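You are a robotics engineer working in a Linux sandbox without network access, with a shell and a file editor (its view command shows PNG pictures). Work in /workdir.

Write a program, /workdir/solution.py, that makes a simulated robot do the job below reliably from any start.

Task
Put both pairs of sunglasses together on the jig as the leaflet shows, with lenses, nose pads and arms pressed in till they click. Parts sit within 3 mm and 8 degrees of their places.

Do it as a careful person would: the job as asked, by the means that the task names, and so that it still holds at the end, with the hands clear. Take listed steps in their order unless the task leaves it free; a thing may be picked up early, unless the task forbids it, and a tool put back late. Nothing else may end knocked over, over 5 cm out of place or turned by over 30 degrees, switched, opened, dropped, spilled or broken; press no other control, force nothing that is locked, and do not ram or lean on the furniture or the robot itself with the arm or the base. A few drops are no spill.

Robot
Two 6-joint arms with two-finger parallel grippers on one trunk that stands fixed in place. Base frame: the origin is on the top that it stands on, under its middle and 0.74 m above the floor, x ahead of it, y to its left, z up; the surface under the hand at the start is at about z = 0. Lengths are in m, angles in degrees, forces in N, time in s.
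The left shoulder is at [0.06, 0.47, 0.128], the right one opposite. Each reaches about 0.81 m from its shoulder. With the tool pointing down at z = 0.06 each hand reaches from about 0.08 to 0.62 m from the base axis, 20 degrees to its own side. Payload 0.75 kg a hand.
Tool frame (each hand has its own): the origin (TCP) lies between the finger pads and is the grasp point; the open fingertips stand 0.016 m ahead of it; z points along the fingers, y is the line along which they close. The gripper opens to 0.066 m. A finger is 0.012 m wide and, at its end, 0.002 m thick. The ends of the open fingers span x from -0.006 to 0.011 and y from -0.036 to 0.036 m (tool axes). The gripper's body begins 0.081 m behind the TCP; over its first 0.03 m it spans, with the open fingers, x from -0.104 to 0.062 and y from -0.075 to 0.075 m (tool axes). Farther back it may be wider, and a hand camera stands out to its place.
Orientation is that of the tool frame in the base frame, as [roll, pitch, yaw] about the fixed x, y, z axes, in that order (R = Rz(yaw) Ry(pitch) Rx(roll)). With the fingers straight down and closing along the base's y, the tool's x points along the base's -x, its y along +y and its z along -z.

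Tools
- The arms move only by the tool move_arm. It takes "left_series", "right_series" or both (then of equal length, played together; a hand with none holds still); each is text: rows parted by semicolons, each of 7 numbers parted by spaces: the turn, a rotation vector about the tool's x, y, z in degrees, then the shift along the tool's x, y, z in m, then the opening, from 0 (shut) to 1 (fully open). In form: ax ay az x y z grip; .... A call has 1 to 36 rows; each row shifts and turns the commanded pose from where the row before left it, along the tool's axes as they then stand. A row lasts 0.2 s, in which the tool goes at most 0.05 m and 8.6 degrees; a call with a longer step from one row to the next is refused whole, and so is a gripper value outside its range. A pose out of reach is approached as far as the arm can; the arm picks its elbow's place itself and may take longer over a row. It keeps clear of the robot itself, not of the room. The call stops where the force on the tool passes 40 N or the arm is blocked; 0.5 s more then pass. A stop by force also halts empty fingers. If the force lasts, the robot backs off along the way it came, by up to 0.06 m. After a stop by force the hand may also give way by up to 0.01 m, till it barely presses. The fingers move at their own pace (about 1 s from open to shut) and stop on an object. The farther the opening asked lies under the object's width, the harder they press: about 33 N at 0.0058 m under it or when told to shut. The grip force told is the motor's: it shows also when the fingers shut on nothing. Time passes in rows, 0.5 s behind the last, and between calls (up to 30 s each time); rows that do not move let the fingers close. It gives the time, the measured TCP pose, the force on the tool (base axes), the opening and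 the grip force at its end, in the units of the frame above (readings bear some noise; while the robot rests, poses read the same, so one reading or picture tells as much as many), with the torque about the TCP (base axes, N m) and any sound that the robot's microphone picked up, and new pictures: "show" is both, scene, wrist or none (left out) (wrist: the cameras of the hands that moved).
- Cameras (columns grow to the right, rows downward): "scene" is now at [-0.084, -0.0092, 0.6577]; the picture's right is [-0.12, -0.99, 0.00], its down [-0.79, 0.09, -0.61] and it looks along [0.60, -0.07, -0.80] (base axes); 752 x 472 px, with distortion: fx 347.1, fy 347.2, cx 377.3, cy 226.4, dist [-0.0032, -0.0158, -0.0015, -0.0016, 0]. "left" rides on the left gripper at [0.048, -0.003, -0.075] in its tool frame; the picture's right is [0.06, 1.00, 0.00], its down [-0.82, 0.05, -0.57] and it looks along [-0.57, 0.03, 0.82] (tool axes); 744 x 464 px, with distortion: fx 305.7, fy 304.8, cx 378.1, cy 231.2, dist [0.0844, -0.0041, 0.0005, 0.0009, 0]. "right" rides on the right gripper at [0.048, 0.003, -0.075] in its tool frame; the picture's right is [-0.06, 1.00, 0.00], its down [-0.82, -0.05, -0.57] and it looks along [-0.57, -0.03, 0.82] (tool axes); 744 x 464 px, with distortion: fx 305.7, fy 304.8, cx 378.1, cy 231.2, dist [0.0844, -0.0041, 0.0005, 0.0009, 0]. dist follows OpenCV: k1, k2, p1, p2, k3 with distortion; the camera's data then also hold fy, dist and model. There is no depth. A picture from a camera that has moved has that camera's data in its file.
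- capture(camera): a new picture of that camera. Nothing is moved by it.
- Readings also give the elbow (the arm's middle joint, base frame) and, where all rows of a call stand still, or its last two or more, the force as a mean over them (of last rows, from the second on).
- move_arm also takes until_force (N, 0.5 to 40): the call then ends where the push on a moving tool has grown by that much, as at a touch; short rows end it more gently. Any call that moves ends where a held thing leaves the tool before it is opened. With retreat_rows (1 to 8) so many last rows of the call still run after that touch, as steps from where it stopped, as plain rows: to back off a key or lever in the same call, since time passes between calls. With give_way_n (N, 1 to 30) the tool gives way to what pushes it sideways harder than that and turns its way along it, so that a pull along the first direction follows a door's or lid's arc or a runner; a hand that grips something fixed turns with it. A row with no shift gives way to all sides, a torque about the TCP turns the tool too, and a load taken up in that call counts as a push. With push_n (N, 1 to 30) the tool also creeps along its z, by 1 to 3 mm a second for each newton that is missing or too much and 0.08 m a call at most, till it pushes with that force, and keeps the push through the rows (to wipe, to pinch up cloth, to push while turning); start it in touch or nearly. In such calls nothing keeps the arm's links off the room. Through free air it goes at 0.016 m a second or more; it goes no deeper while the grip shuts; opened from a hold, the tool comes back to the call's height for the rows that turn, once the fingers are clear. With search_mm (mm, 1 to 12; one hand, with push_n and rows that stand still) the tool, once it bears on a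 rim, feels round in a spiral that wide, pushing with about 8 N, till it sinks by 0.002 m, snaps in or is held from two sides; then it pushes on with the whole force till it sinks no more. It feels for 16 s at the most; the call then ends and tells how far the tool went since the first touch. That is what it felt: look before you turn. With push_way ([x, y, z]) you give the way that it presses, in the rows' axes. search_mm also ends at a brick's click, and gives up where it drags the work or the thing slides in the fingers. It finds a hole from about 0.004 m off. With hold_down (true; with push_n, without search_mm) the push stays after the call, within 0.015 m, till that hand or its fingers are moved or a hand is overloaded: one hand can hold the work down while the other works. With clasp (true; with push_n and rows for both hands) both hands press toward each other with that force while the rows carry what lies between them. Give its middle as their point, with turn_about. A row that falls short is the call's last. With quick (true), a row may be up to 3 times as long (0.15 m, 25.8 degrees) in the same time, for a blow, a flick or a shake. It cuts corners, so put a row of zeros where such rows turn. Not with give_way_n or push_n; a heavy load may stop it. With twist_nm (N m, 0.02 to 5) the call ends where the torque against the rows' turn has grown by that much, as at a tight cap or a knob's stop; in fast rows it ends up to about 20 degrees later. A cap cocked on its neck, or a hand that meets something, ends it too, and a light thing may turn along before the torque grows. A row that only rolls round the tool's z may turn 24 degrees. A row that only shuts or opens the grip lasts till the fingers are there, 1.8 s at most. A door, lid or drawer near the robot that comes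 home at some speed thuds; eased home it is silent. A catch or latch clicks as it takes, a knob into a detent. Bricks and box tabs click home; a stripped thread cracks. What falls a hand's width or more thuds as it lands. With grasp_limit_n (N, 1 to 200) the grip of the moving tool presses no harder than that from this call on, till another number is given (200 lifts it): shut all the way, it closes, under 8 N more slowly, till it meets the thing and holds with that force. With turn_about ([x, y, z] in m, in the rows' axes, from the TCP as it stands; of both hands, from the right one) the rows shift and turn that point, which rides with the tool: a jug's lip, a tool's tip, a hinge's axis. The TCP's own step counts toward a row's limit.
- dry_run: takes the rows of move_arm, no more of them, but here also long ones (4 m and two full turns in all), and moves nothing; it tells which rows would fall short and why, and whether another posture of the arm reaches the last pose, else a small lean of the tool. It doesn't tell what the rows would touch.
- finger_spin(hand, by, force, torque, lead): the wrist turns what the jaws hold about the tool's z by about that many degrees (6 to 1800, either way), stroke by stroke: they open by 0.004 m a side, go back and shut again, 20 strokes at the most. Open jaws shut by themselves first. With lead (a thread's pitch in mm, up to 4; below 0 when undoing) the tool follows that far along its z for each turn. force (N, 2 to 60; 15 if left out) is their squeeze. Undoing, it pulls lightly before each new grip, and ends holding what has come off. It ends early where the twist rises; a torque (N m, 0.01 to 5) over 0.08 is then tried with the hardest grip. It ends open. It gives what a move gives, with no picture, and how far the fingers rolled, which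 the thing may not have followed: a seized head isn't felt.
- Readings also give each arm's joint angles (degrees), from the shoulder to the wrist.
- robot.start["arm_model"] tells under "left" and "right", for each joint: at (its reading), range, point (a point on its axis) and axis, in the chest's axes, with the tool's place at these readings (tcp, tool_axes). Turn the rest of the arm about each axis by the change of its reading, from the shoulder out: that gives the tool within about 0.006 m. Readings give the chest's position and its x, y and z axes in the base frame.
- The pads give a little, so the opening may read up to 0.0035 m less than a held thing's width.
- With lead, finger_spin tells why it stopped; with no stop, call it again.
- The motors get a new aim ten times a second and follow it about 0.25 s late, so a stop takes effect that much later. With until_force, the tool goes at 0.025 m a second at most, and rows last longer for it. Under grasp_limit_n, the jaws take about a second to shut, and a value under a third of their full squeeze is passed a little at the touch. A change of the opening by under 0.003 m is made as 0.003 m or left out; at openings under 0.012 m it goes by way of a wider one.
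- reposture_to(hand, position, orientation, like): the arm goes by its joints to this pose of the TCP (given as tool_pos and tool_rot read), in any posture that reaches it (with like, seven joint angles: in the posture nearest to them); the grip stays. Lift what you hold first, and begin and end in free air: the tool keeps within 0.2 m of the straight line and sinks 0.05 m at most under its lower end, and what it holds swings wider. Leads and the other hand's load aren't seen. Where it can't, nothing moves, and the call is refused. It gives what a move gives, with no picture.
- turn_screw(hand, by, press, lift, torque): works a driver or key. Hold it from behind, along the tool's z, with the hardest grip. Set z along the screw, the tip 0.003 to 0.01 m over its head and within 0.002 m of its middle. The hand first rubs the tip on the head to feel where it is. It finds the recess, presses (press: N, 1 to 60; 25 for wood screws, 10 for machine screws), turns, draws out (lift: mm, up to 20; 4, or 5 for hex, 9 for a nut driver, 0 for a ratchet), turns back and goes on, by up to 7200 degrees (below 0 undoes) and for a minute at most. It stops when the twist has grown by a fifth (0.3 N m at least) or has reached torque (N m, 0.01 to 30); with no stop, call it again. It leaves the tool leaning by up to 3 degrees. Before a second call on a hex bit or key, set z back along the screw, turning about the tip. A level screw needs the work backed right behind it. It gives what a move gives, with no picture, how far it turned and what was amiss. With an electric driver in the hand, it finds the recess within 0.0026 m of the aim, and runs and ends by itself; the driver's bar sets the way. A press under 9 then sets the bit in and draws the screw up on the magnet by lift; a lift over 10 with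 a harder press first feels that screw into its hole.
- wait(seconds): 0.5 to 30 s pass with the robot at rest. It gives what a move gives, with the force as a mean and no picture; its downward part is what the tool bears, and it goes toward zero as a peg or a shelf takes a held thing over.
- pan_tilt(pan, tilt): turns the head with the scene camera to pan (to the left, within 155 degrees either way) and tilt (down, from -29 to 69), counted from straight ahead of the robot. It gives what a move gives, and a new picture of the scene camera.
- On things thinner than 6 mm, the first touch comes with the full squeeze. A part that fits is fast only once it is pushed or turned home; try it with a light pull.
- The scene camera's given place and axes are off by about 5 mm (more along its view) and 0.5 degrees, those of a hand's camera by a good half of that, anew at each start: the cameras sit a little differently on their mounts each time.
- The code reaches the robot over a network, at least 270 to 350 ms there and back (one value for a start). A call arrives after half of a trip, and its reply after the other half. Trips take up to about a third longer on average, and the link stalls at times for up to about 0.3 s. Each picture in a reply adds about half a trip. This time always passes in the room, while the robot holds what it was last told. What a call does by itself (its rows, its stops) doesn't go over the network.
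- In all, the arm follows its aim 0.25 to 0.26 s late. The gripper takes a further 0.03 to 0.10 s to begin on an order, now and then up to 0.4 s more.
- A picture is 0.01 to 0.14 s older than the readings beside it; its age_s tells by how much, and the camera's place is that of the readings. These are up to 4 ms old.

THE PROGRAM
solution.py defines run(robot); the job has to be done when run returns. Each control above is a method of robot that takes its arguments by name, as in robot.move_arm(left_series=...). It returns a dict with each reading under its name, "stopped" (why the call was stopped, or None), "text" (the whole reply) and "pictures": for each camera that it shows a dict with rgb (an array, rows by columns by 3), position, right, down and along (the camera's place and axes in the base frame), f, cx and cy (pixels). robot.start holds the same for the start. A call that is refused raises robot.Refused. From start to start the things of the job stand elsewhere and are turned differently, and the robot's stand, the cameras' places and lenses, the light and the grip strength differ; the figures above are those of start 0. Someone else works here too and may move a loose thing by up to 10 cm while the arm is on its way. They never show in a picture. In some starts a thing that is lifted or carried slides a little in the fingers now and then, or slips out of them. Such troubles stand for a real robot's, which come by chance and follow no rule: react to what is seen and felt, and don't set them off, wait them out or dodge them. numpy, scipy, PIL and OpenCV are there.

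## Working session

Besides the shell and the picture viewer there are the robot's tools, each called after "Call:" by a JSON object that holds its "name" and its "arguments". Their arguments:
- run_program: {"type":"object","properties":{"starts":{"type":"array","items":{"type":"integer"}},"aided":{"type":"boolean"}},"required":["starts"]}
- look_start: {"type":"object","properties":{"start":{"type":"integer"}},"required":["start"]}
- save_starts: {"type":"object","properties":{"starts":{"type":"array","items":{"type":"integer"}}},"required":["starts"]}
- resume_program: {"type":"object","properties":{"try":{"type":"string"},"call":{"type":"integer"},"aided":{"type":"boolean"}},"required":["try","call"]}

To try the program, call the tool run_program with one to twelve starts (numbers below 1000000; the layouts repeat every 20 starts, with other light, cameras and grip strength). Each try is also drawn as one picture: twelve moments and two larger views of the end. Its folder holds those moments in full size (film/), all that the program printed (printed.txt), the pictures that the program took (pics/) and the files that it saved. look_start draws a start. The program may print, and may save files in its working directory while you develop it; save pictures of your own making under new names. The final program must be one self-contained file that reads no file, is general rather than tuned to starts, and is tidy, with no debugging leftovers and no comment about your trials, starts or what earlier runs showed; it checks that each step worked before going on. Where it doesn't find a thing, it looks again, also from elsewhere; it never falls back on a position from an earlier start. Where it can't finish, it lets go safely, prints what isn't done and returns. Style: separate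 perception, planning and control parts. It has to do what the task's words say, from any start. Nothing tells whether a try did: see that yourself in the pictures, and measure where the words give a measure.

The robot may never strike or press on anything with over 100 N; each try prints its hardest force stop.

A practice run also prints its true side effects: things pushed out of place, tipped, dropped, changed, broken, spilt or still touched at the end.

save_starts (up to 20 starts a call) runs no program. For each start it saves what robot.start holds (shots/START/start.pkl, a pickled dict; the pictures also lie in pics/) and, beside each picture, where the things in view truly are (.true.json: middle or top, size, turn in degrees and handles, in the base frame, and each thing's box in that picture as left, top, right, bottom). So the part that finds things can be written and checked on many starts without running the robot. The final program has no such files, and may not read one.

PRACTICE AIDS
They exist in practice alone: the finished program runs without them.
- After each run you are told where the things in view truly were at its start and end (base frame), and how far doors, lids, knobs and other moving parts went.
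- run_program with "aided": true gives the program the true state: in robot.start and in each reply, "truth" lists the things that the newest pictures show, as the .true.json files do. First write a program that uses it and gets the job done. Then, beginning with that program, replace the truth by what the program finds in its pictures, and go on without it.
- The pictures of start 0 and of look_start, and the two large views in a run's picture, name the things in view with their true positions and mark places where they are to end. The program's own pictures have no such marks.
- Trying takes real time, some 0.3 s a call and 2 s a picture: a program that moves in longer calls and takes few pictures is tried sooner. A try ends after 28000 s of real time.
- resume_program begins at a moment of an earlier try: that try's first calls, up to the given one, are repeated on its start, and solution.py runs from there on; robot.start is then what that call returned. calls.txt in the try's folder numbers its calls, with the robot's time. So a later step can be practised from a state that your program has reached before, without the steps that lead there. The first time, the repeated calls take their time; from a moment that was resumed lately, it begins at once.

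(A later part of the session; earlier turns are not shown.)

```bash
cd /workdir && cat src/d_control.py src/e_planning.py
```

```text
# ======================================================================================================
# Control: one arm with soft, sticky joints
# ======================================================================================================

FULL_OPENING = 66.0
JOINTS = [0, 1, 3, 4, 5, 6]                                 # base, shoulder, elbow and the three of the wrist
STRAIGHTEST = 28.0                                          # an elbow straighter than this steers the hand badly
WRIST = np.array([0.0, 0.0, -200.0])
STICTION = np.array([0.18, 0.65, 0.55])                     # how far a joint's aim may lead before it slips
FRICTION = np.array([0.14, 0.5, 0.5, 0.13, 0.3, 0.13])      # how far a moving joint trails its aim
SAG = np.array([0.0, -0.75, -0.35, 0.0, 0.0, 0.0])          # the lead that just bears the arm's weight
CREEP = np.array([0.025, 0.08])                             # the share of its lead that a stuck shoulder or elbow creeps a second
STIFFNESS = np.array([6.3, 6.3, 6.3, 2.0, 2.0, 2.0])        # N m a degree
SHOWN = 1.4                                                 # N m that the force reading shows for a degree of lead


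class Trouble(Exception):
    """A step did not go as planned."""


class OutOfReach(Trouble):
    """The arm could not take a pose."""


class Linkage:
    """The arm's joints, from the shoulder out."""

    def __init__(self, start, side):
        model = start["arm_model"][side]
        self.at, self.ranges, axes, points = (np.array(model[key], float)[JOINTS] for key in ("at", "range", "axis", "point"))
        self.axes, self.points = unit(axes), 1000 * (points + start["chest position"])
        self.ranges[2, 0] = STRAIGHTEST
        self.tool = pose(Rotation.from_matrix(np.transpose(model["tool_axes"])).as_matrix(),
                         1000 * np.add(model["tcp"], start["chest position"]))

    def follow(self, joints, point=(0, 0, 0)):
        """The tool's pose, and how a point of it shifts and the tool turns for one degree of each joint."""
        link, ways, pivots = pose(), [], []
        for axis, pivot, angle in zip(self.axes, self.points, joints - self.at):
            ways.append(link[:3, :3] @ axis)
            pivots.append(apply(link, pivot))
            link = link @ shift(*pivot) @ turn(*axis * angle) @ shift(*-pivot)
        tool = link @ self.tool
        return tool, np.c_[np.radians(np.cross(ways, apply(tool, point) - pivots)), ways].T

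    def slack(self, goal):
        """How far the joints stay from the ends of their ranges at a goal with the fingers down."""
        x, y = goal[:2, 3] - self.points[0, :2]
        base = np.degrees(np.arctan2(y, x))
        joints = np.array([base * self.axes[0, 2], 10, 80, 0, 90, (base - facing(goal)) * self.axes[0, 2]])
        for _ in range(12):
            tool, jacobian = self.follow(joints)
            change = np.linalg.solve(jacobian, gap(tool, goal))
            if np.abs(change).max() < 1:
                return np.minimum(joints - self.ranges[:, 0], self.ranges[:, 1] - joints).min()
            joints = joints + change / max(np.abs(change).max() / 25, 1)
        return -30.0


class Hand:
    """Keeps track of the aim that the motors were given, and steers by the lead of that aim, joint by joint."""

    def __init__(self, robot, side):
        self.robot, self.side = robot, side
        self.linkage = Linkage(robot.start, side)
        self.parking = tips_at(260, np.sign(self.linkage.points[0, 1]) * 440, 230)
        self.clicks = 0
        self.take(robot.start)
        self.aim, self.grip = self.pose, self.opening
        self.mount = None
        self.rest = SAG.copy()
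        self.braced = np.zeros(3)       # the wrist's lead against a push

    def take(self, reply):
        def reading(name):
            return np.array(reply[f"{self.side}_{name}"], float)
        self.reply = reply
        axes = Rotation.from_euler("xyz", reading("tool_rot"), degrees=True).as_matrix()
        self.pose = pose(axes, 1000 * reading("tool_pos"))
        self.opening = 1000 * float(reading("width"))
        self.force = reading("mean force" if f"{self.side}_mean force" in reply else "contact_force")
        self.joints = reading("joint angles")
        heard = " ".join(line for line in reply["text"].splitlines() if line.startswith("heard"))
        self.clicks += "snap" in heard or "click" in heard
        trace(self)  #dev
        if extra(self) or reply['stopped']: say('!!', reply['time_s'], reply['stopped'], extra(self))  #dev

    def jacobian(self, point=(0, 0, 0)):
        return self.linkage.follow(self.joints[JOINTS], point)[1]

    def lead_now(self):
        return np.linalg.solve(self.jacobian(), gap(self.pose, self.aim))

    def strain(self):
        """The lead of the three big joints beyond their rest, as their motors' torques show it."""
        return -np.degrees(self.jacobian(WRIST)[:3, :3].T @ self.force) / 1000 / SHOWN

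    def series(self, aims):
        """The rows that lead the aim through these poses, and where they leave it."""
        rows, now, last = [], self.aim, None
        for aim in aims:
            change = np.zeros(6) if aim is last else six(inv(now) @ aim)
            change, last = np.r_[np.round(change[:3], 1), np.round(change[3:], 2)], aim
            now = now @ step(change)
            rows.append("%.2f %.2f %.2f %.4f %.4f %.4f %.3f" % (*change[3:], *change[:3] / 1000, self.grip / FULL_OPENING))
        return {self.side + "_series": "; ".join(rows)}, now

    def falls_short(self, aims):
        """At which of these poses, taken in turn, the arm would fall short."""
        found = re.search(r"fall short: row ([\d, ]+)", self.robot.dry_run(**self.series(aims)[0])["text"])
        return [int(row) - 1 for row in re.findall(r"\d+", found[1])] if found else []

    def reaches(self, goal, back, margin):
        """Whether the hand can come in to a goal from so far back, with a margin to the robot's own body."""
        nearer = shift(*margin * (unit((self.linkage.points[0] - goal[:3, 3]) * [1, 1, 0]) - [0.5, 0, 0.3])) @ goal
        way = [self.parking, shift(z=40) @ backed(goal, back), backed(nearer, back), nearer]
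        return max(self.falls_short(way), default=0) < 2

    def send(self, aims, **options):
        """Leads the aim through these poses, one a row."""
        for first in range(0, len(aims), 36):
            rows, self.aim = self.series(aims[first:first + 36])
            self.take(self.robot.move_arm(**rows, **options))
            if self.reply["stopped"] or "out of reach" in self.reply["text"]:
                self.aim = self.pose
                raise Trouble(self.reply["stopped"]) if self.reply["stopped"] else OutOfReach("a pose is out of reach")

    def glide(self, *aims, pace=30.0, hold=0):
        """Straight lines through the aims, at pace mm a row, with a pause at each corner."""
        path, start = [], self.aim
        for aim in aims:
            way = gap(start, aim)
            count = int(max(np.linalg.norm(way[:3]) / pace, np.linalg.norm(way[3:]) / 7)) + 1
            path += 2 * path[-1:] + [moved(start, way * (k + 1) / count) for k in range(count)]
            start = aim
        self.send(path + path[-1:] * hold)

    def resting(self):
        """The lead with which each joint just stays where it is, in free air."""
        wrist, self.braced = np.clip(self.lead_now()[3:] - self.braced, -2, 2), np.zeros(3)
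        self.rest[3:] = np.clip(self.rest[3:], wrist - FRICTION[3:], wrist + FRICTION[3:])
        return self.rest

    def move(self, *goals, pace=30.0):
        """Straight lines through the goals, allowing for the arm's sag."""
        sag = self.jacobian() @ self.resting()
        self.glide(*[moved(goal, sag) for goal in goals], pace=pace)

    def slide(self, goal, pace=8.0):
        """A short straight line, on which each joint's aim leads by its friction, so that none falls behind."""
        jacobian = self.jacobian()
        ways = np.clip(np.linalg.solve(jacobian, gap(self.pose, goal)) / 0.4, -1, 1)
        lead = jacobian @ (self.resting() + ways * FRICTION)
        self.glide(moved(self.pose, lead), moved(goal, lead), pace=pace)
        say('   slide', apply(self.pose, TIPS) - apply(goal, TIPS), gap(self.pose, goal)[3:])  #dev

    def nudge(self, goal, point, pace=8.0):
        """Slides a point of the tool to its place at the goal, without turning."""
        self.slide(shift(*apply(goal, point) - apply(self.pose, point)) @ self.pose, pace)

    def renew_aim(self):
        """In free air, gives the aim outright, so that it is known for certain again."""
        for lift in (0, 5, 15, 30):
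            aim = shift(z=lift) @ moved(self.pose, self.jacobian()[:, :3] @ self.rest[:3])
            angles = Rotation.from_matrix(aim[:3, :3]).as_euler("xyz", degrees=True)
            try:
                self.take(self.robot.reposture_to(hand=self.side, position=list(aim[:3, 3] / 1000),
                                                  orientation=list(angles), like=list(self.joints)))
            except self.robot.Refused:
                say('refused')  #dev
                continue
            self.aim = aim
            return

    def set_grip(self, opening):
        self.grip = opening
        self.send([self.aim] * 2)

    def lead(self, lead, wrist=(0, 0, 0), hold=3):
        """Sets the big joints' aims so far beyond where they would rest, and turns the wrist's aims by so much."""
        lead = np.r_[self.rest[:3] + lead, self.lead_now()[3:] + wrist]
        self.glide(moved(self.pose, self.jacobian() @ lead), hold=hold)

    def relax(self, hold=0):
        self.bear(np.zeros(3), np.zeros(3), hold)

    def miss(self, goal, point):
        """Where the shoulder alone would bring a point of the tool beside its place at the goal, and its height."""
        sink = self.jacobian(point)[:3, 1]
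        miss = apply(goal, point) - apply(self.pose, point)
        return (miss - sink * miss[2] / sink[2])[:2], -miss[2]

    def settle(self, goal, point, across, above, rounds=14):
        """Brings a point of the tool over its place at the goal: within across, at a height in the range above."""
        t0 = self.reply['time_s']  #dev
        lead = np.zeros(3)
        for count in range(rounds):
            aside, height = self.miss(goal, point)
            if np.linalg.norm(aside) < across and above[0] <= height <= above[1]:
                break
            jacobian = self.jacobian(point)
            miss = np.r_[aside, 0] + jacobian[:3, 1] / jacobian[2, 1] * (np.mean(above) - height)
            wrist = np.linalg.solve(jacobian, np.r_[miss, gap(self.pose, goal)[3:]])[3:]
            wrist = np.where(np.abs(wrist) > (0.7 if count == 0 else 1.3), wrist, 0)
            need = np.linalg.solve(jacobian[:3, :3], miss - jacobian[:3, 3:] @ wrist)
            reach = np.abs(need) * np.linalg.norm(jacobian[:3, :3], axis=0)
            need *= reach > [0.4 * across, 0.3 * (above[1] - above[0]), 0.4 * across]
            lead, seconds = self.lead_for(need, lead)
            j0 = self.joints[JOINTS]  #dev
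            self.lead(lead, wrist, max(3, int((seconds - 1) / 0.2)))
            if VERBOSE: say('      ', aside, '%.2f' % height, 'need', need, wrist, 'lead', lead, '%.1f' % seconds, 'went', self.joints[JOINTS] - j0, self.strain())  #dev
            self.rest[1:3] += 0.25 * (self.lead_now()[:3] - self.strain() - self.rest[:3])[1:]
            self.rest[:3] = np.clip(self.rest, SAG - 1, SAG + 1)[:3]
        aside, height = self.miss(goal, point)
        say('   settle', count, '%.0fs' % (self.reply['time_s'] - t0), aside, '%.2f' % height, gap(self.pose, goal)[3:], self.rest[1:3])  #dev
        return np.linalg.norm(aside)

    def lead_for(self, need, last):
        """The leads that turn the joints as needed, and for how long: big steps by slipping, small ones by creeping."""
        slips = np.abs(need) > [0, 0.2, 0.15]
        lead = np.where(slips, np.abs(need) + STICTION * [0.7, 0.75, 0.6], 0)
        creep, most = np.abs(need[1:]) / CREEP, 0.65 * STICTION[1:]
        seconds = 0 if slips[1:].any() else np.clip((creep / most).max(), 1.5, 5)
        lead[1:] = np.where(slips[1:], lead[1:], np.minimum(creep / max(seconds, 1.5), most))
        lead[1] += 0.45 * (slips[1] and need[1] < 0)
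        if need[0] * last[0] > 0:
            lead[0] = max(lead[0], min(abs(self.lead_now()[0]), 2 * STICTION[0]) + abs(need[0]))
        return np.sign(need) * lead, seconds

    def sink(self, point, lowest):
        """Lets the shoulder alone down gently, till a point of the tool rests on something or is this low."""
        heights = [np.inf, np.inf, apply(self.pose, point)[2]]
        while heights[-1] > lowest and heights[-3] - heights[-1] > 0.3 and len(heights) < 16:
            self.lead([0, STICTION[1] + 0.2, 0])
            heights.append(apply(self.pose, point)[2])
        say('   sink', np.array(heights[2:]) - lowest)  #dev

    def bear(self, point, force, hold=3):
        """Has a point of the tool push with this force, or come nearer to what it is to push on."""
        lead = np.degrees(self.jacobian(point)[:3].T @ force) / 1000 / STIFFNESS
        wrist, self.braced = lead[3:] - self.braced, lead[3:]
        self.lead(lead[:3] + [0, 0.55 * np.any(force), 0], wrist, hold)

    def picture(self):
        self.send([self.aim] * 2, show="wrist")
        picture = Picture(self.reply["pictures"][self.side])
        if self.mount is not None:
            picture.pose = self.pose @ self.mount
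            for body in finger_bodies(self.opening):
                picture.blind(apply(inv(self.mount), body))
        return picture


# ======================================================================================================
# Planning: the parts and their order, how to hold each, and ways round what stands up
# ======================================================================================================

VIEW = 70.0           # how far back along the fingers the hand first looks at its goal
DECK = 60.0           # all but the arms lies under this height
LET_GO = 7.0          # how much wider than a part the fingers open to leave it
RACK_LIFT = 50.0      # how far an arm is drawn up out of its rack
RACK_LEAN = -0.9      # how the arms lean in their rack
ROOM = 16.0           # the room that is worth seeking round the hand near a goal that it has seen
BLIND = 28.0          # and the room that it needs till then


class Kind:
    """A kind of part: its shape, its width between the fingers, their opening round it, and the ways to hold it."""

    def __init__(self, name, shape, width, opening, play, grasps, turns=(0,)):
        self.name, self.shape, self.width, self.opening = name, shape, width, opening
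        self.play = play                    # how far it may move, in its own axes, as it is gripped
        self.grasps, self.turns = grasps, turns


FRONT = Kind("front", front_shape(), 2 * RIM_RADIUS, 65, [2, 2, 1, 2, 1, 2],
             [tips_at(0, -side * RIM_Y, -5, side * yaw, pitch)
              for pitch in (-5, 5, 15, 25) for yaw in (90, 70, 110) for side in (-1, 1)])
LENS = Kind("lens", lens_shape(), 2 * LENS_RADIUS, 55, [1, 1, 0.5, 2, 2, 0.1],
            [tips_at(0, 0, -1.0, 0, pitch) for pitch in (-7, -12, 0)], turns=range(-120, 121, 15))
PAD = Kind("nose pad", pad_shape(), 2 * PAD_HALF_WIDTH, 36, [1, 0.5, 0.3, 0.5, 2, 0.5],
           [tips_at(0, 0, 4.5, 0, pitch) for pitch in (16, 20, 24)])
ARM = Kind("arm", arm_shape(), 2 * ARM_HALF_WIDTH, 36, [0.25, 0.5, 0.3, 0.4, 0.6, 0.3],
           [tips_at(0, 0, 43, 0, pitch) for pitch in (39, 47)])


class Part:
    """One part, with its place on its board and its place on the front."""

    def __init__(self, kind, on_board, on_front):
        self.kind, self.on_board, self.on_front = kind, np.array(on_board, float), np.array(on_front, float)
        self.state = "on board"             # later "held", "laid" at its place, "loose" elsewhere, or "mounted"
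        self.lies = None                    # its pose when loose, if that is known


class Pair:
    """One pair of sunglasses: its parts in the leaflet's order, and its nest on the jig."""

    def __init__(self, name, lens_hue, nest_side):
        self.name, self.lens_hue = name, lens_hue
        self.nest = np.array([0, nest_side * NEST_Y, NEST_Z])
        sides = (-nest_side, nest_side)
        self.parts = [Part(FRONT, (-55, 0, 20), (0, 0, 0)),
                      *(Part(LENS, (8.1, side * 50, 21.6), (0, side * RIM_Y, LEDGE)) for side in sides),
                      Part(PAD, (13.1, 0, 19.9), (PEG_X, 0, BRIDGE_TOP)),
                      *(Part(ARM, (65.1, side * 35, 10), (SOCKET_X, side * SOCKET_Y, SOCKET_TOP - TENON)) for side in sides)]

    def those(self, state, but=None):
        return [part for part in self.parts if part.state == state and part is not but]

    def board(self):
        """The board's shape with what lies on it."""
        shape = board_shape()
        for part in self.those("on board"):
            shape.add(part.kind.shape, part.on_board)
        return shape

    def glasses(self):
        """The shape of what is put together so far."""
        shape = Shape()
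        for part in self.those("mounted"):
            shape.add(part.kind.shape, part.on_front)
        return shape


def loaded_jig(pairs):
    shape = jig_shape()
    for pair in pairs:
        shape.add(pair.glasses(), pair.nest)
    return shape


def standing_arms(pair, board, pairs, jig, but=None):
    """Points on the arms that stand in this pair's board or on the jig."""
    places = [board @ shift(*part.on_board) for part in pair.those("on board", but) if part.kind is ARM]
    places += [jig @ shift(*other.nest + part.on_front)
               for other in pairs for part in other.those("mounted", but) if part.kind is ARM]
    return np.vstack([apply(place, ARM.shape.points[::4]) for place in places] + [1e4 * UP])


def room(tool, boxes, obstacles):
    """How near the hand comes to any of these points."""
    points = apply(inv(tool), obstacles)[:, None]
    return np.linalg.norm(np.maximum(0, np.maximum(boxes[:, ::2] - points, points - boxes[:, 1::2])), axis=2).min()


def standoff(tool, least, boxes, obstacles):
    """How far back along the fingers the hand has room to go before it has seen its goal."""
    return max(least + np.arange(0, 121, 20), key=lambda way: min(room(backed(tool, way), boxes, obstacles), BLIND) - way / 40)


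def merit(tool, opening, linkage, obstacles):
    """How well the hand can come to a goal: by the room round it and by the slack in its joints."""
    tools = [backed(tool, way) for way in (0, VIEW / 2, VIEW, 1.7 * VIEW)]
    nearest = min(room(tool, hand_boxes(opening), obstacles) for tool in tools)
    return min(nearest, ROOM) - 2 * max(14 - min(linkage.slack(tool) for tool in tools[:3:2]), 0)


def plan_grasps(part, source, target, linkage, obstacles):
    """The ways to take a part, best first: the grasp, and a round part's turn where it is taken and where it is laid."""
    kind, plans = part.kind, []
    liked = 90 * np.sign(part.on_front[1]) * (kind is LENS)         # so that the camera faces the middle
    for rank, grasp in enumerate(kind.grasps):
        laying, laid = max((merit(target @ turn(z=angle) @ grasp, kind.width + LET_GO, linkage, obstacles)
                            - abs(angle + liked) / 30, angle) for angle in kind.turns if kind is not LENS or abs(angle) >= 60)
        for taken in kind.turns:
            taking = merit(source @ turn(z=taken) @ grasp, kind.opening, linkage, obstacles) - abs(taken - liked) / 30
            plans.append((min(taking, laying) + 0.2 * max(taking, laying) - 0.2 * rank, rank, taken, laid))
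    plans.sort(reverse=True)
    say('   plan', np.array(plans[0]))  #dev
    return [(kind.grasps[rank], turn(z=taken), turn(z=laid)) for _, rank, taken, laid in plans]


def plan_ways(start, goal, boxes, linkage, obstacles):
    """Ways that keep clear, the lowest first: back along the fingers, across (round the near side if need be) and in."""
    def raised(tool):
        lowest = apply(tool, boxes[:, [[x, y, z] for x in (0, 1) for y in (2, 3) for z in (4, 5)]])[..., 2].min()
        tools = {lift: backed(tool, max(DECK + lift - lowest, 0) / -tool[2, 2]) for lift in (0, 30, 70, 110, 150)}
        return [(lift, tool, linkage.slack(tool)) for lift, tool in tools.items()]

    def keeps_clear(corners, care):
        """The room that is needed grows as the hand leaves the place that it has seen."""
        gone = 0.0
        for a, b in zip(corners, corners[1:]):
            way = gap(a, b)
            length = np.linalg.norm(way[:3]) + 2 * np.linalg.norm(way[3:])
            for share in np.linspace(0, 1, int(length / 12) + 2):
                needed = min(first_room + 0.15 * (gone + share * length), last_room)
                if room(moved(a, share * way), boxes, obstacles) < care * needed - 1.5:
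                    return False
            gone += length
        return True

    first_room, last_room = min(room(start, boxes, obstacles) - 4, 8), min(room(goal, boxes, obstacles), BLIND + 4)
    options = sorted(itertools.product(raised(start), raised(goal), (0, 60, 120), (0.5, 0.15, 0.85)),
                     key=lambda way: way[0][0] + way[1][0] + way[2] + 200 * abs(way[3] - 0.5))
    for care in (1.0, 0.7, 0.4):
        for (_, first, first_slack), (_, last, last_slack), back, turned in options:
            x, y = (first[:2, 3] + last[:2, 3]) / 2
            middle = shift(x - back, y, max(first[2, 3], last[2, 3]))
            middle = middle @ fingers_down(facing(first) + turned * (facing(last) - facing(first)),
                                           -np.degrees(np.arcsin((first[2, 0] + last[2, 0]) / 2)))
            corners = [start, first, middle, last, goal]
            if min(first_slack, last_slack) > 20 * care - 14 and keeps_clear(corners, care) and linkage.slack(middle) > 5:
                if care < 1: say('   way', care)  #dev
                yield [corner for corner, before in zip(corners[1:], corners) if not np.allclose(corner, before)]
```

```bash
cd /workdir && cat src/f_job.py
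```

```text
# ======================================================================================================
# The job
# ======================================================================================================

GOOD = 0.6            # the share of a shape's edges that must be found for it to count as seen
PUSHES = (4, 8, 12, 16, 20, 24, 28, 32)
ATTEMPTS = 6


def get_ready(hand):
    """Parks the hand clear of the work, and measures where its camera sits."""
    hand.grip = FULL_OPENING
    hand.move(hand.parking, pace=40)
    tries = []
    for pitch in (0, 25, -25):
        hand.move(hand.parking @ turn(y=-pitch))
        tries.append(camera_mount(hand.picture(), hand.pose, hand.opening))
        if tries[-1][1] > 0.8:
            break
    hand.mount = max(tries, key=lambda found: found[1])[0]
    say('mount', hand.side, six(hand.mount), [t[1] for t in tries])  #dev


def survey(picture, shape, middle, reach):
    """Where a level thing stands on the table, as the scene camera sees it."""
    guesses = scan(picture, shape, middle, reach, np.arange(-60, 61, 4))
    return best_of([refine(picture, shape, guess, [8, 8, 2, 0.3, 0.3, 4], (4, 3, 2, 2)) for guess in guesses])


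def lens_hue(picture, board, pair):
    """The hue of the lenses on a board."""
    spots = np.vstack([part.on_board + [x, y, LENS_HEIGHT] for part in pair.parts if part.kind is LENS
                       for x, y in rectangle(0, 0, 11, 11)[:4]])
    colour = np.median(picture.colours(picture.pixels(apply(inv(picture.pose) @ board, spots))[None])[0], axis=0)
    return cv2.cvtColor(np.float32([[colour]]), cv2.COLOR_RGB2HSV)[0, 0, 0]


def scene_picture(robot):
    return Picture(robot.capture(camera="scene")["pictures"]["scene"])


class Lost(Trouble):
    """The board or the jig is not where it was last seen."""


class Fitter:
    """One hand putting one pair together. Board and jig are kept as this hand's camera last saw them."""

    def __init__(self, hand, pair, pairs, board, jig):
        self.hand, self.pair, self.pairs = hand, pair, pairs
        self.board, self.jig = board, jig
        self.bearings = False               # whether this hand has seen both since the scene camera did
        self.front = shift(*pair.nest)      # the front's pose on the jig
        self.part = None                    # the part in work
        self.gripped = self.held = None     # its pose in the tool frame, as gripped and as last seen
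        self.correction = np.zeros(3)       # how far from there touches have shown it to be
        self.barred = []                    # the plans that have proved out of reach
        self.laid = pose()                  # the turn that a round part is laid with
        self.clicks = 0                     # the clicks heard before this part

    # -- looking ---------------------------------------------------------------------------------------

    def picture(self):
        """A picture from the hand, in which a held part is measured anew and then left out."""
        picture = self.hand.picture()
        if self.part and self.part.state == "held":
            self.measure_held(picture)
            for body in self.part.kind.shape.hulls():
                picture.blind(apply(inv(self.hand.mount) @ self.held, body))
        return picture

    def holds(self):
        return abs(self.hand.opening + 1 - self.part.kind.width) < 2.5

    def measure_held(self, picture):
        kind, tool = self.part.kind, self.hand.pose
        if not self.holds():
            raise Trouble(f"the {kind.name} is not between the fingers")
        fit, slid = in_fingers(picture, kind.shape, tool, self.gripped, kind.play)
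        if kind in (FRONT, LENS) and fit.share > GOOD and np.linalg.norm(self.held_off()) < 14:
            return                          # this near, the edges of its seat would mislead a finer measure
        if slid.share > GOOD and slid.share > fit.share + 0.08 and slid.count > fit.count + 4:
            say('   SLID', fit.share, fit.count, slid.share, slid.count, six(inv(self.gripped) @ inv(tool) @ slid.pose))  #dev
            fit, self.gripped = slid, inv(tool) @ slid.pose
        note('held', picture, kind.shape, fit, tool @ self.gripped, self.hand)  #dev
        if fit.share > GOOD:
            self.held = shift(*self.correction) @ inv(tool) @ fit.pose

    def find(self, picture, shapes, guess, doubt, name):
        """The pose of the board or the jig, within doubt mm of the guess: with its load, or else bare."""
        for shape in shapes:
            fit = locate(picture, shape, guess, max(doubt, 4), (doubt / 10) ** 2)
            if fit.share < GOOD + 0.1 and doubt < 30:
                fit = best_of([fit, locate(picture, shape, guess, min(3 * doubt, 30))])
            note(name, picture, shape, fit, guess, self.hand)  #dev
            if fit.share > GOOD - 0.1 * (doubt <= 3) and fit.count >= 40:
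                return fit.pose
        raise Lost(f"the {name} is not where it was")

    def see_board(self, picture, doubt):
        self.board = self.find(picture, (self.pair.board(), board_shape()), self.board, doubt, "board")

    def see_jig(self, picture, doubt):
        self.jig = self.find(picture, (loaded_jig(self.pairs), jig_shape()), self.jig, doubt, "jig")

    def see_source(self, doubt):
        """Looks at the part that is to be picked up, and gives its pose."""
        picture, part = self.picture(), self.part
        if part.state == "on board":
            self.see_board(picture, doubt)
            shape = Shape().add(part.kind.shape).behind(board_shape(), -part.on_board)
            spread = [2, 2, 0.2, 0.2, 0.2, 2] if part.kind in (FRONT, LENS) else [0.3, 0.3, 0.1, 0.3, 0.25, 1]
            guess = self.board @ shift(*part.on_board) @ turn(y=RACK_LEAN * (part.kind is ARM))
            fit = refine(picture, shape, guess, spread)
            note('part', picture, shape, fit, guess, self.hand)  #dev
            if fit.share > GOOD:
                return fit.pose
            part.state, part.lies, doubt = "loose", guess, 15
        fit = locate(picture, part.kind.shape, part.lies, max(doubt, 4))
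        note('loose', picture, part.kind.shape, fit, part.lies, self.hand)  #dev
        part.lies = fit.pose if fit.share > GOOD else None
        if part.lies is None:
            raise Trouble(f"the {part.kind.name} is not where it was")
        return fit.pose

    def place(self):
        """The pose that the part is to have."""
        return self.jig @ self.front @ shift(*self.part.on_front)

    def see_target(self, doubt):
        """Looks at the jig and at the front on it."""
        picture = self.picture()
        self.see_jig(picture, doubt)
        if self.part.kind is not FRONT:
            guess = self.jig @ shift(*self.front[:2, 3], NEST_Z) @ turn(z=heading(self.front))
            fit = refine(picture, self.pair.glasses(), guess, [0.4, 0.4, 0.15, 0.1, 0.1, 0.3], (3, 2, 2))
            note('front', picture, self.pair.glasses(), fit, self.jig @ shift(*self.pair.nest), self.hand)  #dev
            if fit.share > GOOD:
                self.front = inv(self.jig) @ fit.pose
        if self.part.kind is ARM and doubt <= 3:
            fit = refine(picture, socket_shape(), self.place(), [0.3, 0.3, 0.15, 0.02, 0.02, 0.05], (3, 2, 2))
            note('socket', picture, socket_shape(), fit, self.place(), self.hand)  #dev
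            if fit.share > GOOD:
                self.front = inv(self.jig) @ fit.pose @ shift(*-self.part.on_front)
        return picture

    def see_laid(self):
        """Looks at the part that was let go of, and gives its pose relative to its place."""
        picture, kind = self.see_target(5), self.part.kind
        fit = locate(picture, kind.shape, self.place() @ shift(z=1), 3)
        if fit.share < GOOD + 0.1:
            fit = best_of([fit, locate(picture, kind.shape, self.place() @ shift(z=3), 10)])
        note('placed', picture, kind.shape, fit, self.place(), self.hand)  #dev
        if fit.share < GOOD:
            self.part.state, self.part.lies = "loose", None
            raise Trouble(f"the {kind.name} is not at its place")
        return inv(self.place()) @ fit.pose

    def get_bearings(self):
        """A first look at the board and at the jig, from well above."""
        self.travel(self.jig @ tips_at(-40, self.pair.nest[1], 130))
        self.see_jig(self.picture(), 30)
        if self.pair.those("on board"):
            self.travel(self.board @ tips_at(-50, 0, 190))
            self.see_board(self.picture(), 30)
        self.bearings = True

    def look_round(self):
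        """Finds the board and the jig anew with the scene camera."""
        self.travel(self.hand.parking)
        picture = scene_picture(self.hand.robot)
        jig = survey(picture, loaded_jig(self.pairs), (*self.jig[:2, 3], 0), (140, 140))
        board = survey(picture, self.pair.board(), (*self.board[:2, 3], 0), (140, 140))
        say('   round', jig.share, six(jig.pose), board.share, six(board.pose))  #dev
        self.jig, self.board, self.bearings = jig.pose, board.pose, False

    # -- moving ----------------------------------------------------------------------------------------

    def obstacles(self, but=None):
        return standing_arms(self.pair, self.board, self.pairs, self.jig, but)

    def boxes(self):
        """Boxes that cover the hand and what it holds."""
        if not (self.part and self.part.state == "held"):
            return hand_boxes(self.hand.grip)
        points = apply(self.held, np.vstack(self.part.kind.shape.hulls()))
        return np.vstack([hand_boxes(self.part.kind.width), np.c_[points.min(0), points.max(0)].ravel()])

    def travel(self, goal):
        hand = self.hand
        for corners in itertools.islice(plan_ways(hand.pose, goal, self.boxes(), hand.linkage, self.obstacles()), 60):
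            if not hand.falls_short(corners):
                return hand.move(*corners)
        raise OutOfReach("there is no way to a pose")

    def approach(self, goal, look, ways):
        """Comes in along the fingers to a goal, with a look from each of these distances; a look gives the goal anew."""
        first = standoff(goal, ways[0], self.boxes(), self.obstacles())
        self.travel(backed(goal, first))
        goal = look(15)
        for way in ways if first > ways[0] + 30 else ways[1:]:
            self.hand.slide(backed(goal, way), pace=25)
            goal = look(6)
        return goal

    def over(self, height, x=0.0):
        """The tool's pose that has the held part so high over its place."""
        return self.place() @ shift(x, 0, height) @ self.laid @ inv(self.held)

    def held_off(self):
        """The held part's offset from its place."""
        return apply(inv(self.place()) @ self.hand.pose, self.held[:3, 3])

    def bring(self, clear):
        """Carries the held part nearly to its place, with looks on the way in."""
        def look(doubt):
            self.see_target(doubt)
            return self.over(clear)

        if self.part.kind is ARM:
            self.travel(self.over(clear + 22, -62))
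            look(15)
            self.hand.slide(self.over(clear + 12, -15), pace=20)
            look(6)
        else:
            self.approach(self.over(clear), look, (VIEW - 15, 18))
        self.hand.slide(self.over(clear + 4))
        self.hand.settle(self.over(clear), self.held[:3, 3], 1.0, (0.5, 3), rounds=5)

    def hover(self, clear, across, x=0.0):
        """Steers the held part till a picture shows it just over its place."""
        for tolerance in across + np.array([0.1, 0.15, 0.25, 0.4, 0.6]):
            self.see_target(3)
            aside, height = self.hand.miss(self.over(clear, x), self.held[:3, 3])
            say('   miss', aside, '%.2f' % height)  #dev
            if np.linalg.norm(aside) < tolerance and -0.5 < height < 2.2:
                return
            self.hand.settle(self.over(clear, x), self.held[:3, 3], across, (0, 1.8), rounds=10)

    def lower(self, rim, sunk, across):
        """Lets the held part down till it has sunk past the rim of its socket, or the top of its peg."""
        hand = self.hand
        for x in (0, 0, 0, 0.8, -0.8, 1.5, -1.5):
            self.hover(rim + 1.2, across, x)
            hand.sink(self.held[:3, 3], self.place()[2, 3] + sunk - 0.7)
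            say('   off', self.held_off())  #dev
            if self.held_off()[2] < sunk:
                return
            self.see_target(3)
            say('   off seen', self.held_off())  #dev
            if self.held_off()[2] < sunk:
                return
            if self.part.kind is ARM:
                self.correct_depth(rim - self.held_off()[2])
            hand.settle(self.over(rim + 2), self.held[:3, 3], 1.5, (-0.5, 2.5), rounds=5)
        raise Trouble(f"the {self.part.kind.name} does not find its place")

    def correct_depth(self, rise):
        """Moves the held part's pose along the line of sight, so that it is higher by as much as a touch showed."""
        sight = self.held[:3, 3] - self.hand.mount[:3, 3]
        along = sight * np.clip(rise, -4, 4) / (self.hand.pose[2, :3] @ sight)
        self.correction, self.held = self.correction + along, shift(*along) @ self.held

    def let_go(self, back):
        hand = self.hand
        hand.relax()
        self.part.state = "mounted" if self.clicked() else "laid"
        hand.set_grip(self.part.kind.width + LET_GO)
        hand.slide(backed(hand.pose, back))

    def clicked(self):
        return self.hand.clicks > self.clicks

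    def press(self, point, forces=PUSHES):
        """Pushes down harder and harder till it clicks."""
        for force in forces:
            if not self.clicked():
                self.hand.bear(point, -force * UP)
                say('   push', force, apply(inv(self.place()) @ self.hand.pose, point), self.hand.force)  #dev

    def touch(self, spot):
        """Shuts the fingers and sets their lowest corner down on a spot. Gives that corner."""
        hand = self.hand
        hand.set_grip(0)
        drop = hand.pose[2, :3] @ (TIP_NEAR - TIP_FAR)
        corner = TIPS + (TIP_FAR - TIP_NEAR) * [1, 0, 1] * np.clip(drop / 2, -0.5, 0.5)
        goal = pose(hand.pose[:3, :3], spot + UP) @ shift(*-corner)
        hand.slide(shift(z=5) @ goal)
        hand.settle(goal, corner, 1.2, (0.3, 4), rounds=8)
        hand.sink(corner, spot[2] - 1.5)
        return corner

    def press_with_fingertips(self, spot):
        self.press(self.touch(spot))
        if self.clicked():
            self.part.state = "mounted"
        self.hand.relax()
        self.hand.slide(backed(self.hand.pose, 30))

    def drag(self, spot, way):
        """Slides a flat part along this way, with the fingertips resting on it."""
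        hand = self.hand
        corner = self.touch(spot)
        goal = apply(hand.pose, corner) + way
        for _ in range(6):
            miss = (goal - apply(hand.pose, corner)) * [1, 1, 0]
            if np.linalg.norm(miss) < 0.5:
                break
            need = np.linalg.solve(hand.jacobian(corner)[:3, :3], miss)
            hand.lead(need + np.sign(need) * STICTION * [1, 0, 1] + [0, STICTION[1] + 0.2, 0])
        hand.relax()
        hand.slide(backed(hand.pose, 30))

    # -- the steps -------------------------------------------------------------------------------------

    def choose_grasp(self, where):
        """The best plan for the part that the robot can reach, by a wide margin if there is one."""
        hand, part = self.hand, self.part
        plans = [plan for plan in plan_grasps(part, where, self.place(), hand.linkage, self.obstacles(part))
                 if not any(np.allclose(plan, barred) for barred in self.barred)]
        for margin in (20, 10, 0):
            for grasp, taken, laid in plans[:24]:
                if hand.reaches(where @ taken @ grasp, VIEW, margin) and hand.reaches(self.place() @ laid @ grasp, VIEW, margin):
                    say('   margin', margin, six(taken @ grasp))  #dev
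                    return grasp, taken, laid
        raise Trouble(f"the {part.kind.name} cannot be reached")

    def take(self):
        """Shuts the fingers on the part where it is."""
        hand, part, kind = self.hand, self.part, self.part.kind
        where = self.board @ shift(*part.on_board) if part.state == "on board" else part.lies
        plan = self.choose_grasp(where)
        grasp, self.laid = plan[1] @ plan[0], plan[2]
        hand.grip = kind.opening
        try:
            goal = self.approach(where @ grasp, lambda doubt: self.see_source(doubt) @ grasp, (VIEW, 26))
            hand.nudge(backed(goal, 18), TIPS)
            hand.settle(backed(goal, 18), TIPS, 1.5, (-3, 4), rounds=3)
            hand.nudge(backed(goal, 1.5), TIPS, pace=5)
            hand.settle(goal, TIPS, 1.2, (-0.3, 1.8), rounds=4)
            where = self.see_source(3)
            hand.settle(where @ grasp, TIPS, 0.6, (-0.5, 0.7))
        except OutOfReach:
            self.barred.append(plan)
            raise
        hand.relax(hold=3)
        self.gripped = self.held = pinched(inv(hand.pose) @ where @ plan[1], kind)
        self.correction = np.zeros(3)
        p0 = hand.pose  #dev
        hand.set_grip(0)
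        say('   grip', hand.opening, six(inv(where @ grasp) @ p0), six(inv(p0) @ hand.pose))  #dev
        if not self.holds():
            raise Trouble(f"the fingers missed the {kind.name}")
        part.state, part.lies = "held", where

    def pick(self):
        hand, racked = self.hand, self.part.kind is ARM and self.part.state == "on board"
        self.take()
        if racked:
            return self.draw_out()
        hand.slide(shift(z=14) @ hand.pose, pace=5)
        self.picture()
        self.gripped = self.held
        hand.slide(backed(hand.pose, 45), pace=15)

    def draw_out(self):
        """Draws the held arm out of its rack. Leaning to the board's middle, it is least apt to jam and lift the board."""
        hand, start, slot = self.hand, self.hand.pose, self.hand.pose @ self.held @ shift(z=17)
        for lean in (1.5, 4, 6, 0):
            leant = slot @ turn(0.7 * lean * np.sign(self.part.on_board[1]), -lean) @ inv(slot) @ start
            hand.slide(leant, pace=3)
            hand.slide(shift(*RACK_LIFT * (leant @ self.held)[:3, 2]) @ leant, pace=3)
            picture = self.picture()
            rack = locate(picture, board_shape(), shift(z=-10) @ hand.pose @ inv(start) @ self.board, 14)
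            note('rack', picture, board_shape(), rack, self.board, hand)  #dev
            if rack.share < GOOD + 0.15 or rack.count < 60 or (inv(rack.pose) @ hand.pose @ self.held)[2, 3] > RACK_TOP:
                self.gripped = self.held
                return
            say('JAM')  #dev
            hand.slide(shift(z=3) @ start, pace=3)
        self.part.state = "on board"
        raise Trouble("the arm is stuck in its rack")

    def lay(self):
        """Takes the held part to its place, presses it in if it can be pressed so, and lets go."""
        hand, kind = self.hand, self.part.kind
        self.clicks = hand.clicks
        if kind is FRONT:
            self.bring(2.5)
            self.hover(2.5, 0.4)
            hand.sink(self.held[:3, 3], self.place()[2, 3])
            self.let_go(40)
        elif kind is LENS:
            tips = [tip + [0, side * LENS_RADIUS, 0] for tip in (TIP_FAR, TIP_NEAR) for side in (-1, 1)]
            clear = RIM_HEIGHT - LEDGE + 0.5 - np.clip(apply(inv(self.held), tips)[:, 2].min(), -4, 0)
            self.bring(clear)
            self.hover(clear, 0.45)
            self.let_go(25)
        elif kind is PAD:
            self.bring(6)
            self.lower(4.8, 2.8, 0.4)
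            self.press(self.held[:3, 3], PUSHES[:6])
            self.let_go(25)
        else:
            self.bring(TENON + 1.2)
            self.lower(TENON, 4, 0.35)
            self.press_arm()

    def press_arm(self):
        """Presses the held arm into its socket, leaning it this way and that till it clicks."""
        hand = self.hand
        self.press(self.held[:3, 3])
        for lean in (0, 3, -3):
            if not self.clicked():
                hand.relax()
                self.see_target(3)
                hand.slide(self.place() @ shift(*self.held_off()) @ turn(y=lean) @ inv(self.held), pace=2)
                self.press(self.held[:3, 3])
        self.let_go(50)

    def finish(self):
        """Checks the part that was laid, and presses it home."""
        part, off = self.part, self.see_laid()
        aside, height = np.linalg.norm(off[:2, 3]), off[2, 3]
        if part.kind is FRONT and aside < 1.6 and apply(off, rectangle3(RIM_RADIUS, RIM_Y + RIM_RADIUS))[:, 2].max() < 1.4:
            self.front, part.state = shift(*self.pair.nest) @ shift(*off[:2, 3]) @ turn(z=heading(off)), "mounted"
        elif part.kind is LENS and aside < 1.9 and tilt(off) < 3:
            self.press_with_fingertips(apply(self.place(), (LENS_HEIGHT + 1.5) * UP))
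        elif part.kind is LENS and aside < 15 and tilt(off) < 10:
            self.drag(apply(self.place() @ off, LENS_HEIGHT * UP), -self.place()[:3, :2] @ off[:2, 3])
        elif part.kind is PAD and aside < 1.5 and height < 4 and tilt(off) < 8:
            self.press_with_fingertips(apply(self.place(), (PAD_HEIGHT + height) * UP))
        else:
            part.state, part.lies = "loose", self.place() @ off
            if part.kind is ARM and aside < 2.5 and height < 4:
                self.take()
                self.press_arm()

    def recover(self):
        """Gets the hand into free air after a mishap, with the part if it still has it."""
        hand, part = self.hand, self.part
        hand.relax()
        if part.state == "held" and not self.holds():
            part.state = "loose"
        if part.state != "held":
            hand.set_grip(min(max(hand.opening + LET_GO, part.kind.opening), FULL_OPENING))
        try:
            hand.slide(shift(z=40) @ hand.pose if part.state == "held" else backed(hand.pose, 50), pace=10)
        except Trouble:
            pass                            # it got as far as it could
        hand.renew_aim()

    def fit(self, part):
        """Takes a part, step by step, from wherever it is to its place."""
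        self.part, self.barred = part, []
        say('==', self.pair.name, part.kind.name, part.on_front, self.hand.reply['time_s'])  #dev
        steps = {"on board": self.pick, "loose": self.pick, "held": self.lay, "laid": self.finish}
        last, troubles = None, 0
        for _ in range(3 * ATTEMPTS):
            troubles += isinstance(last, Trouble)  #dev
            if troubles > 3: break  #dev
            try:
                if isinstance(last, Trouble):
                    self.recover()
                if isinstance(last, Lost):
                    self.look_round()
                if part.state == "mounted":
                    return
                if not self.bearings:
                    self.get_bearings()
                last = steps[part.state]()
                say('   ->', part.state, self.hand.reply['time_s'])  #dev
            except Trouble as trouble:
                say(f"{self.pair.name} {part.kind.name}: {trouble}")  #dev
                last = trouble
                if part.state == "loose" and part.lies is None:  #dev
                    self.recover(); note('gone', self.picture(), part.kind.shape, Fit(pose()), pose(), self.hand); self.hand.grip = 66; self.travel(self.hand.parking); p = scene_picture(self.hand.robot); note('scene', p, part.kind.shape, Fit(pose()), pose(), self.hand)  #dev
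                    if part.kind is FRONT: raise  #dev
                    return  #dev
        raise Trouble(f"the {part.kind.name} could not be fitted")

    def build(self):
        for part in self.pair.parts:
            self.fit(part)
        self.travel(self.hand.parking)


def pinched(held, kind):
    """A part's pose in the tool frame once the fingers have centred it and turned it square to their pads."""
    if kind in (PAD, ARM):
        held = shift(*TIPS) @ turn(*np.degrees(np.cross(held[:3, 1], [0, np.sign(held[1, 1]), 0]))) @ shift(*-TIPS) @ held
    middle = apply(held, [0, np.sign(apply(inv(held), TIPS)[1]) * RIM_Y * (kind is FRONT), 0])
    return shift(y=-middle[1]) @ held


def rectangle3(half_x, half_y):
    return [(half_x, 0, 0), (-half_x, 0, 0), (0, half_y, 0), (0, -half_y, 0)]


def run(robot):
    hands = [Hand(robot, "left"), Hand(robot, "right")]
    pairs = [Pair("tortoiseshell", 130, 1), Pair("coral", 220, -1)]
    for hand in hands:
        get_ready(hand)
    picture = scene_picture(robot)
    jig = survey(picture, jig_shape(), (300, 0, 0), (220, 250))
    boards = [survey(picture, pairs[0].board(), (300, y, 0), (230, 280)) for y in (330, -330)]
    say(' ', *[(round(float(f.share), 2), *six(f.pose)[[0, 1, 5]].round().tolist()) for f in (jig, *boards)], *[lens_hue(picture, b.pose, pairs[0]) for b in boards])  #dev
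    for pair, hand, board in zip(pairs, hands, boards):
        fitter = Fitter(hand, pair, pairs, board.pose, jig.pose)
        try:
            fitter.build()
        except Trouble as trouble:
            print("Not done:", trouble)
            fitter.recover()
            fitter.travel(hand.parking)
    print(' '.join(p.state[0] for pair in pairs for p in pair.parts))  #dev
```

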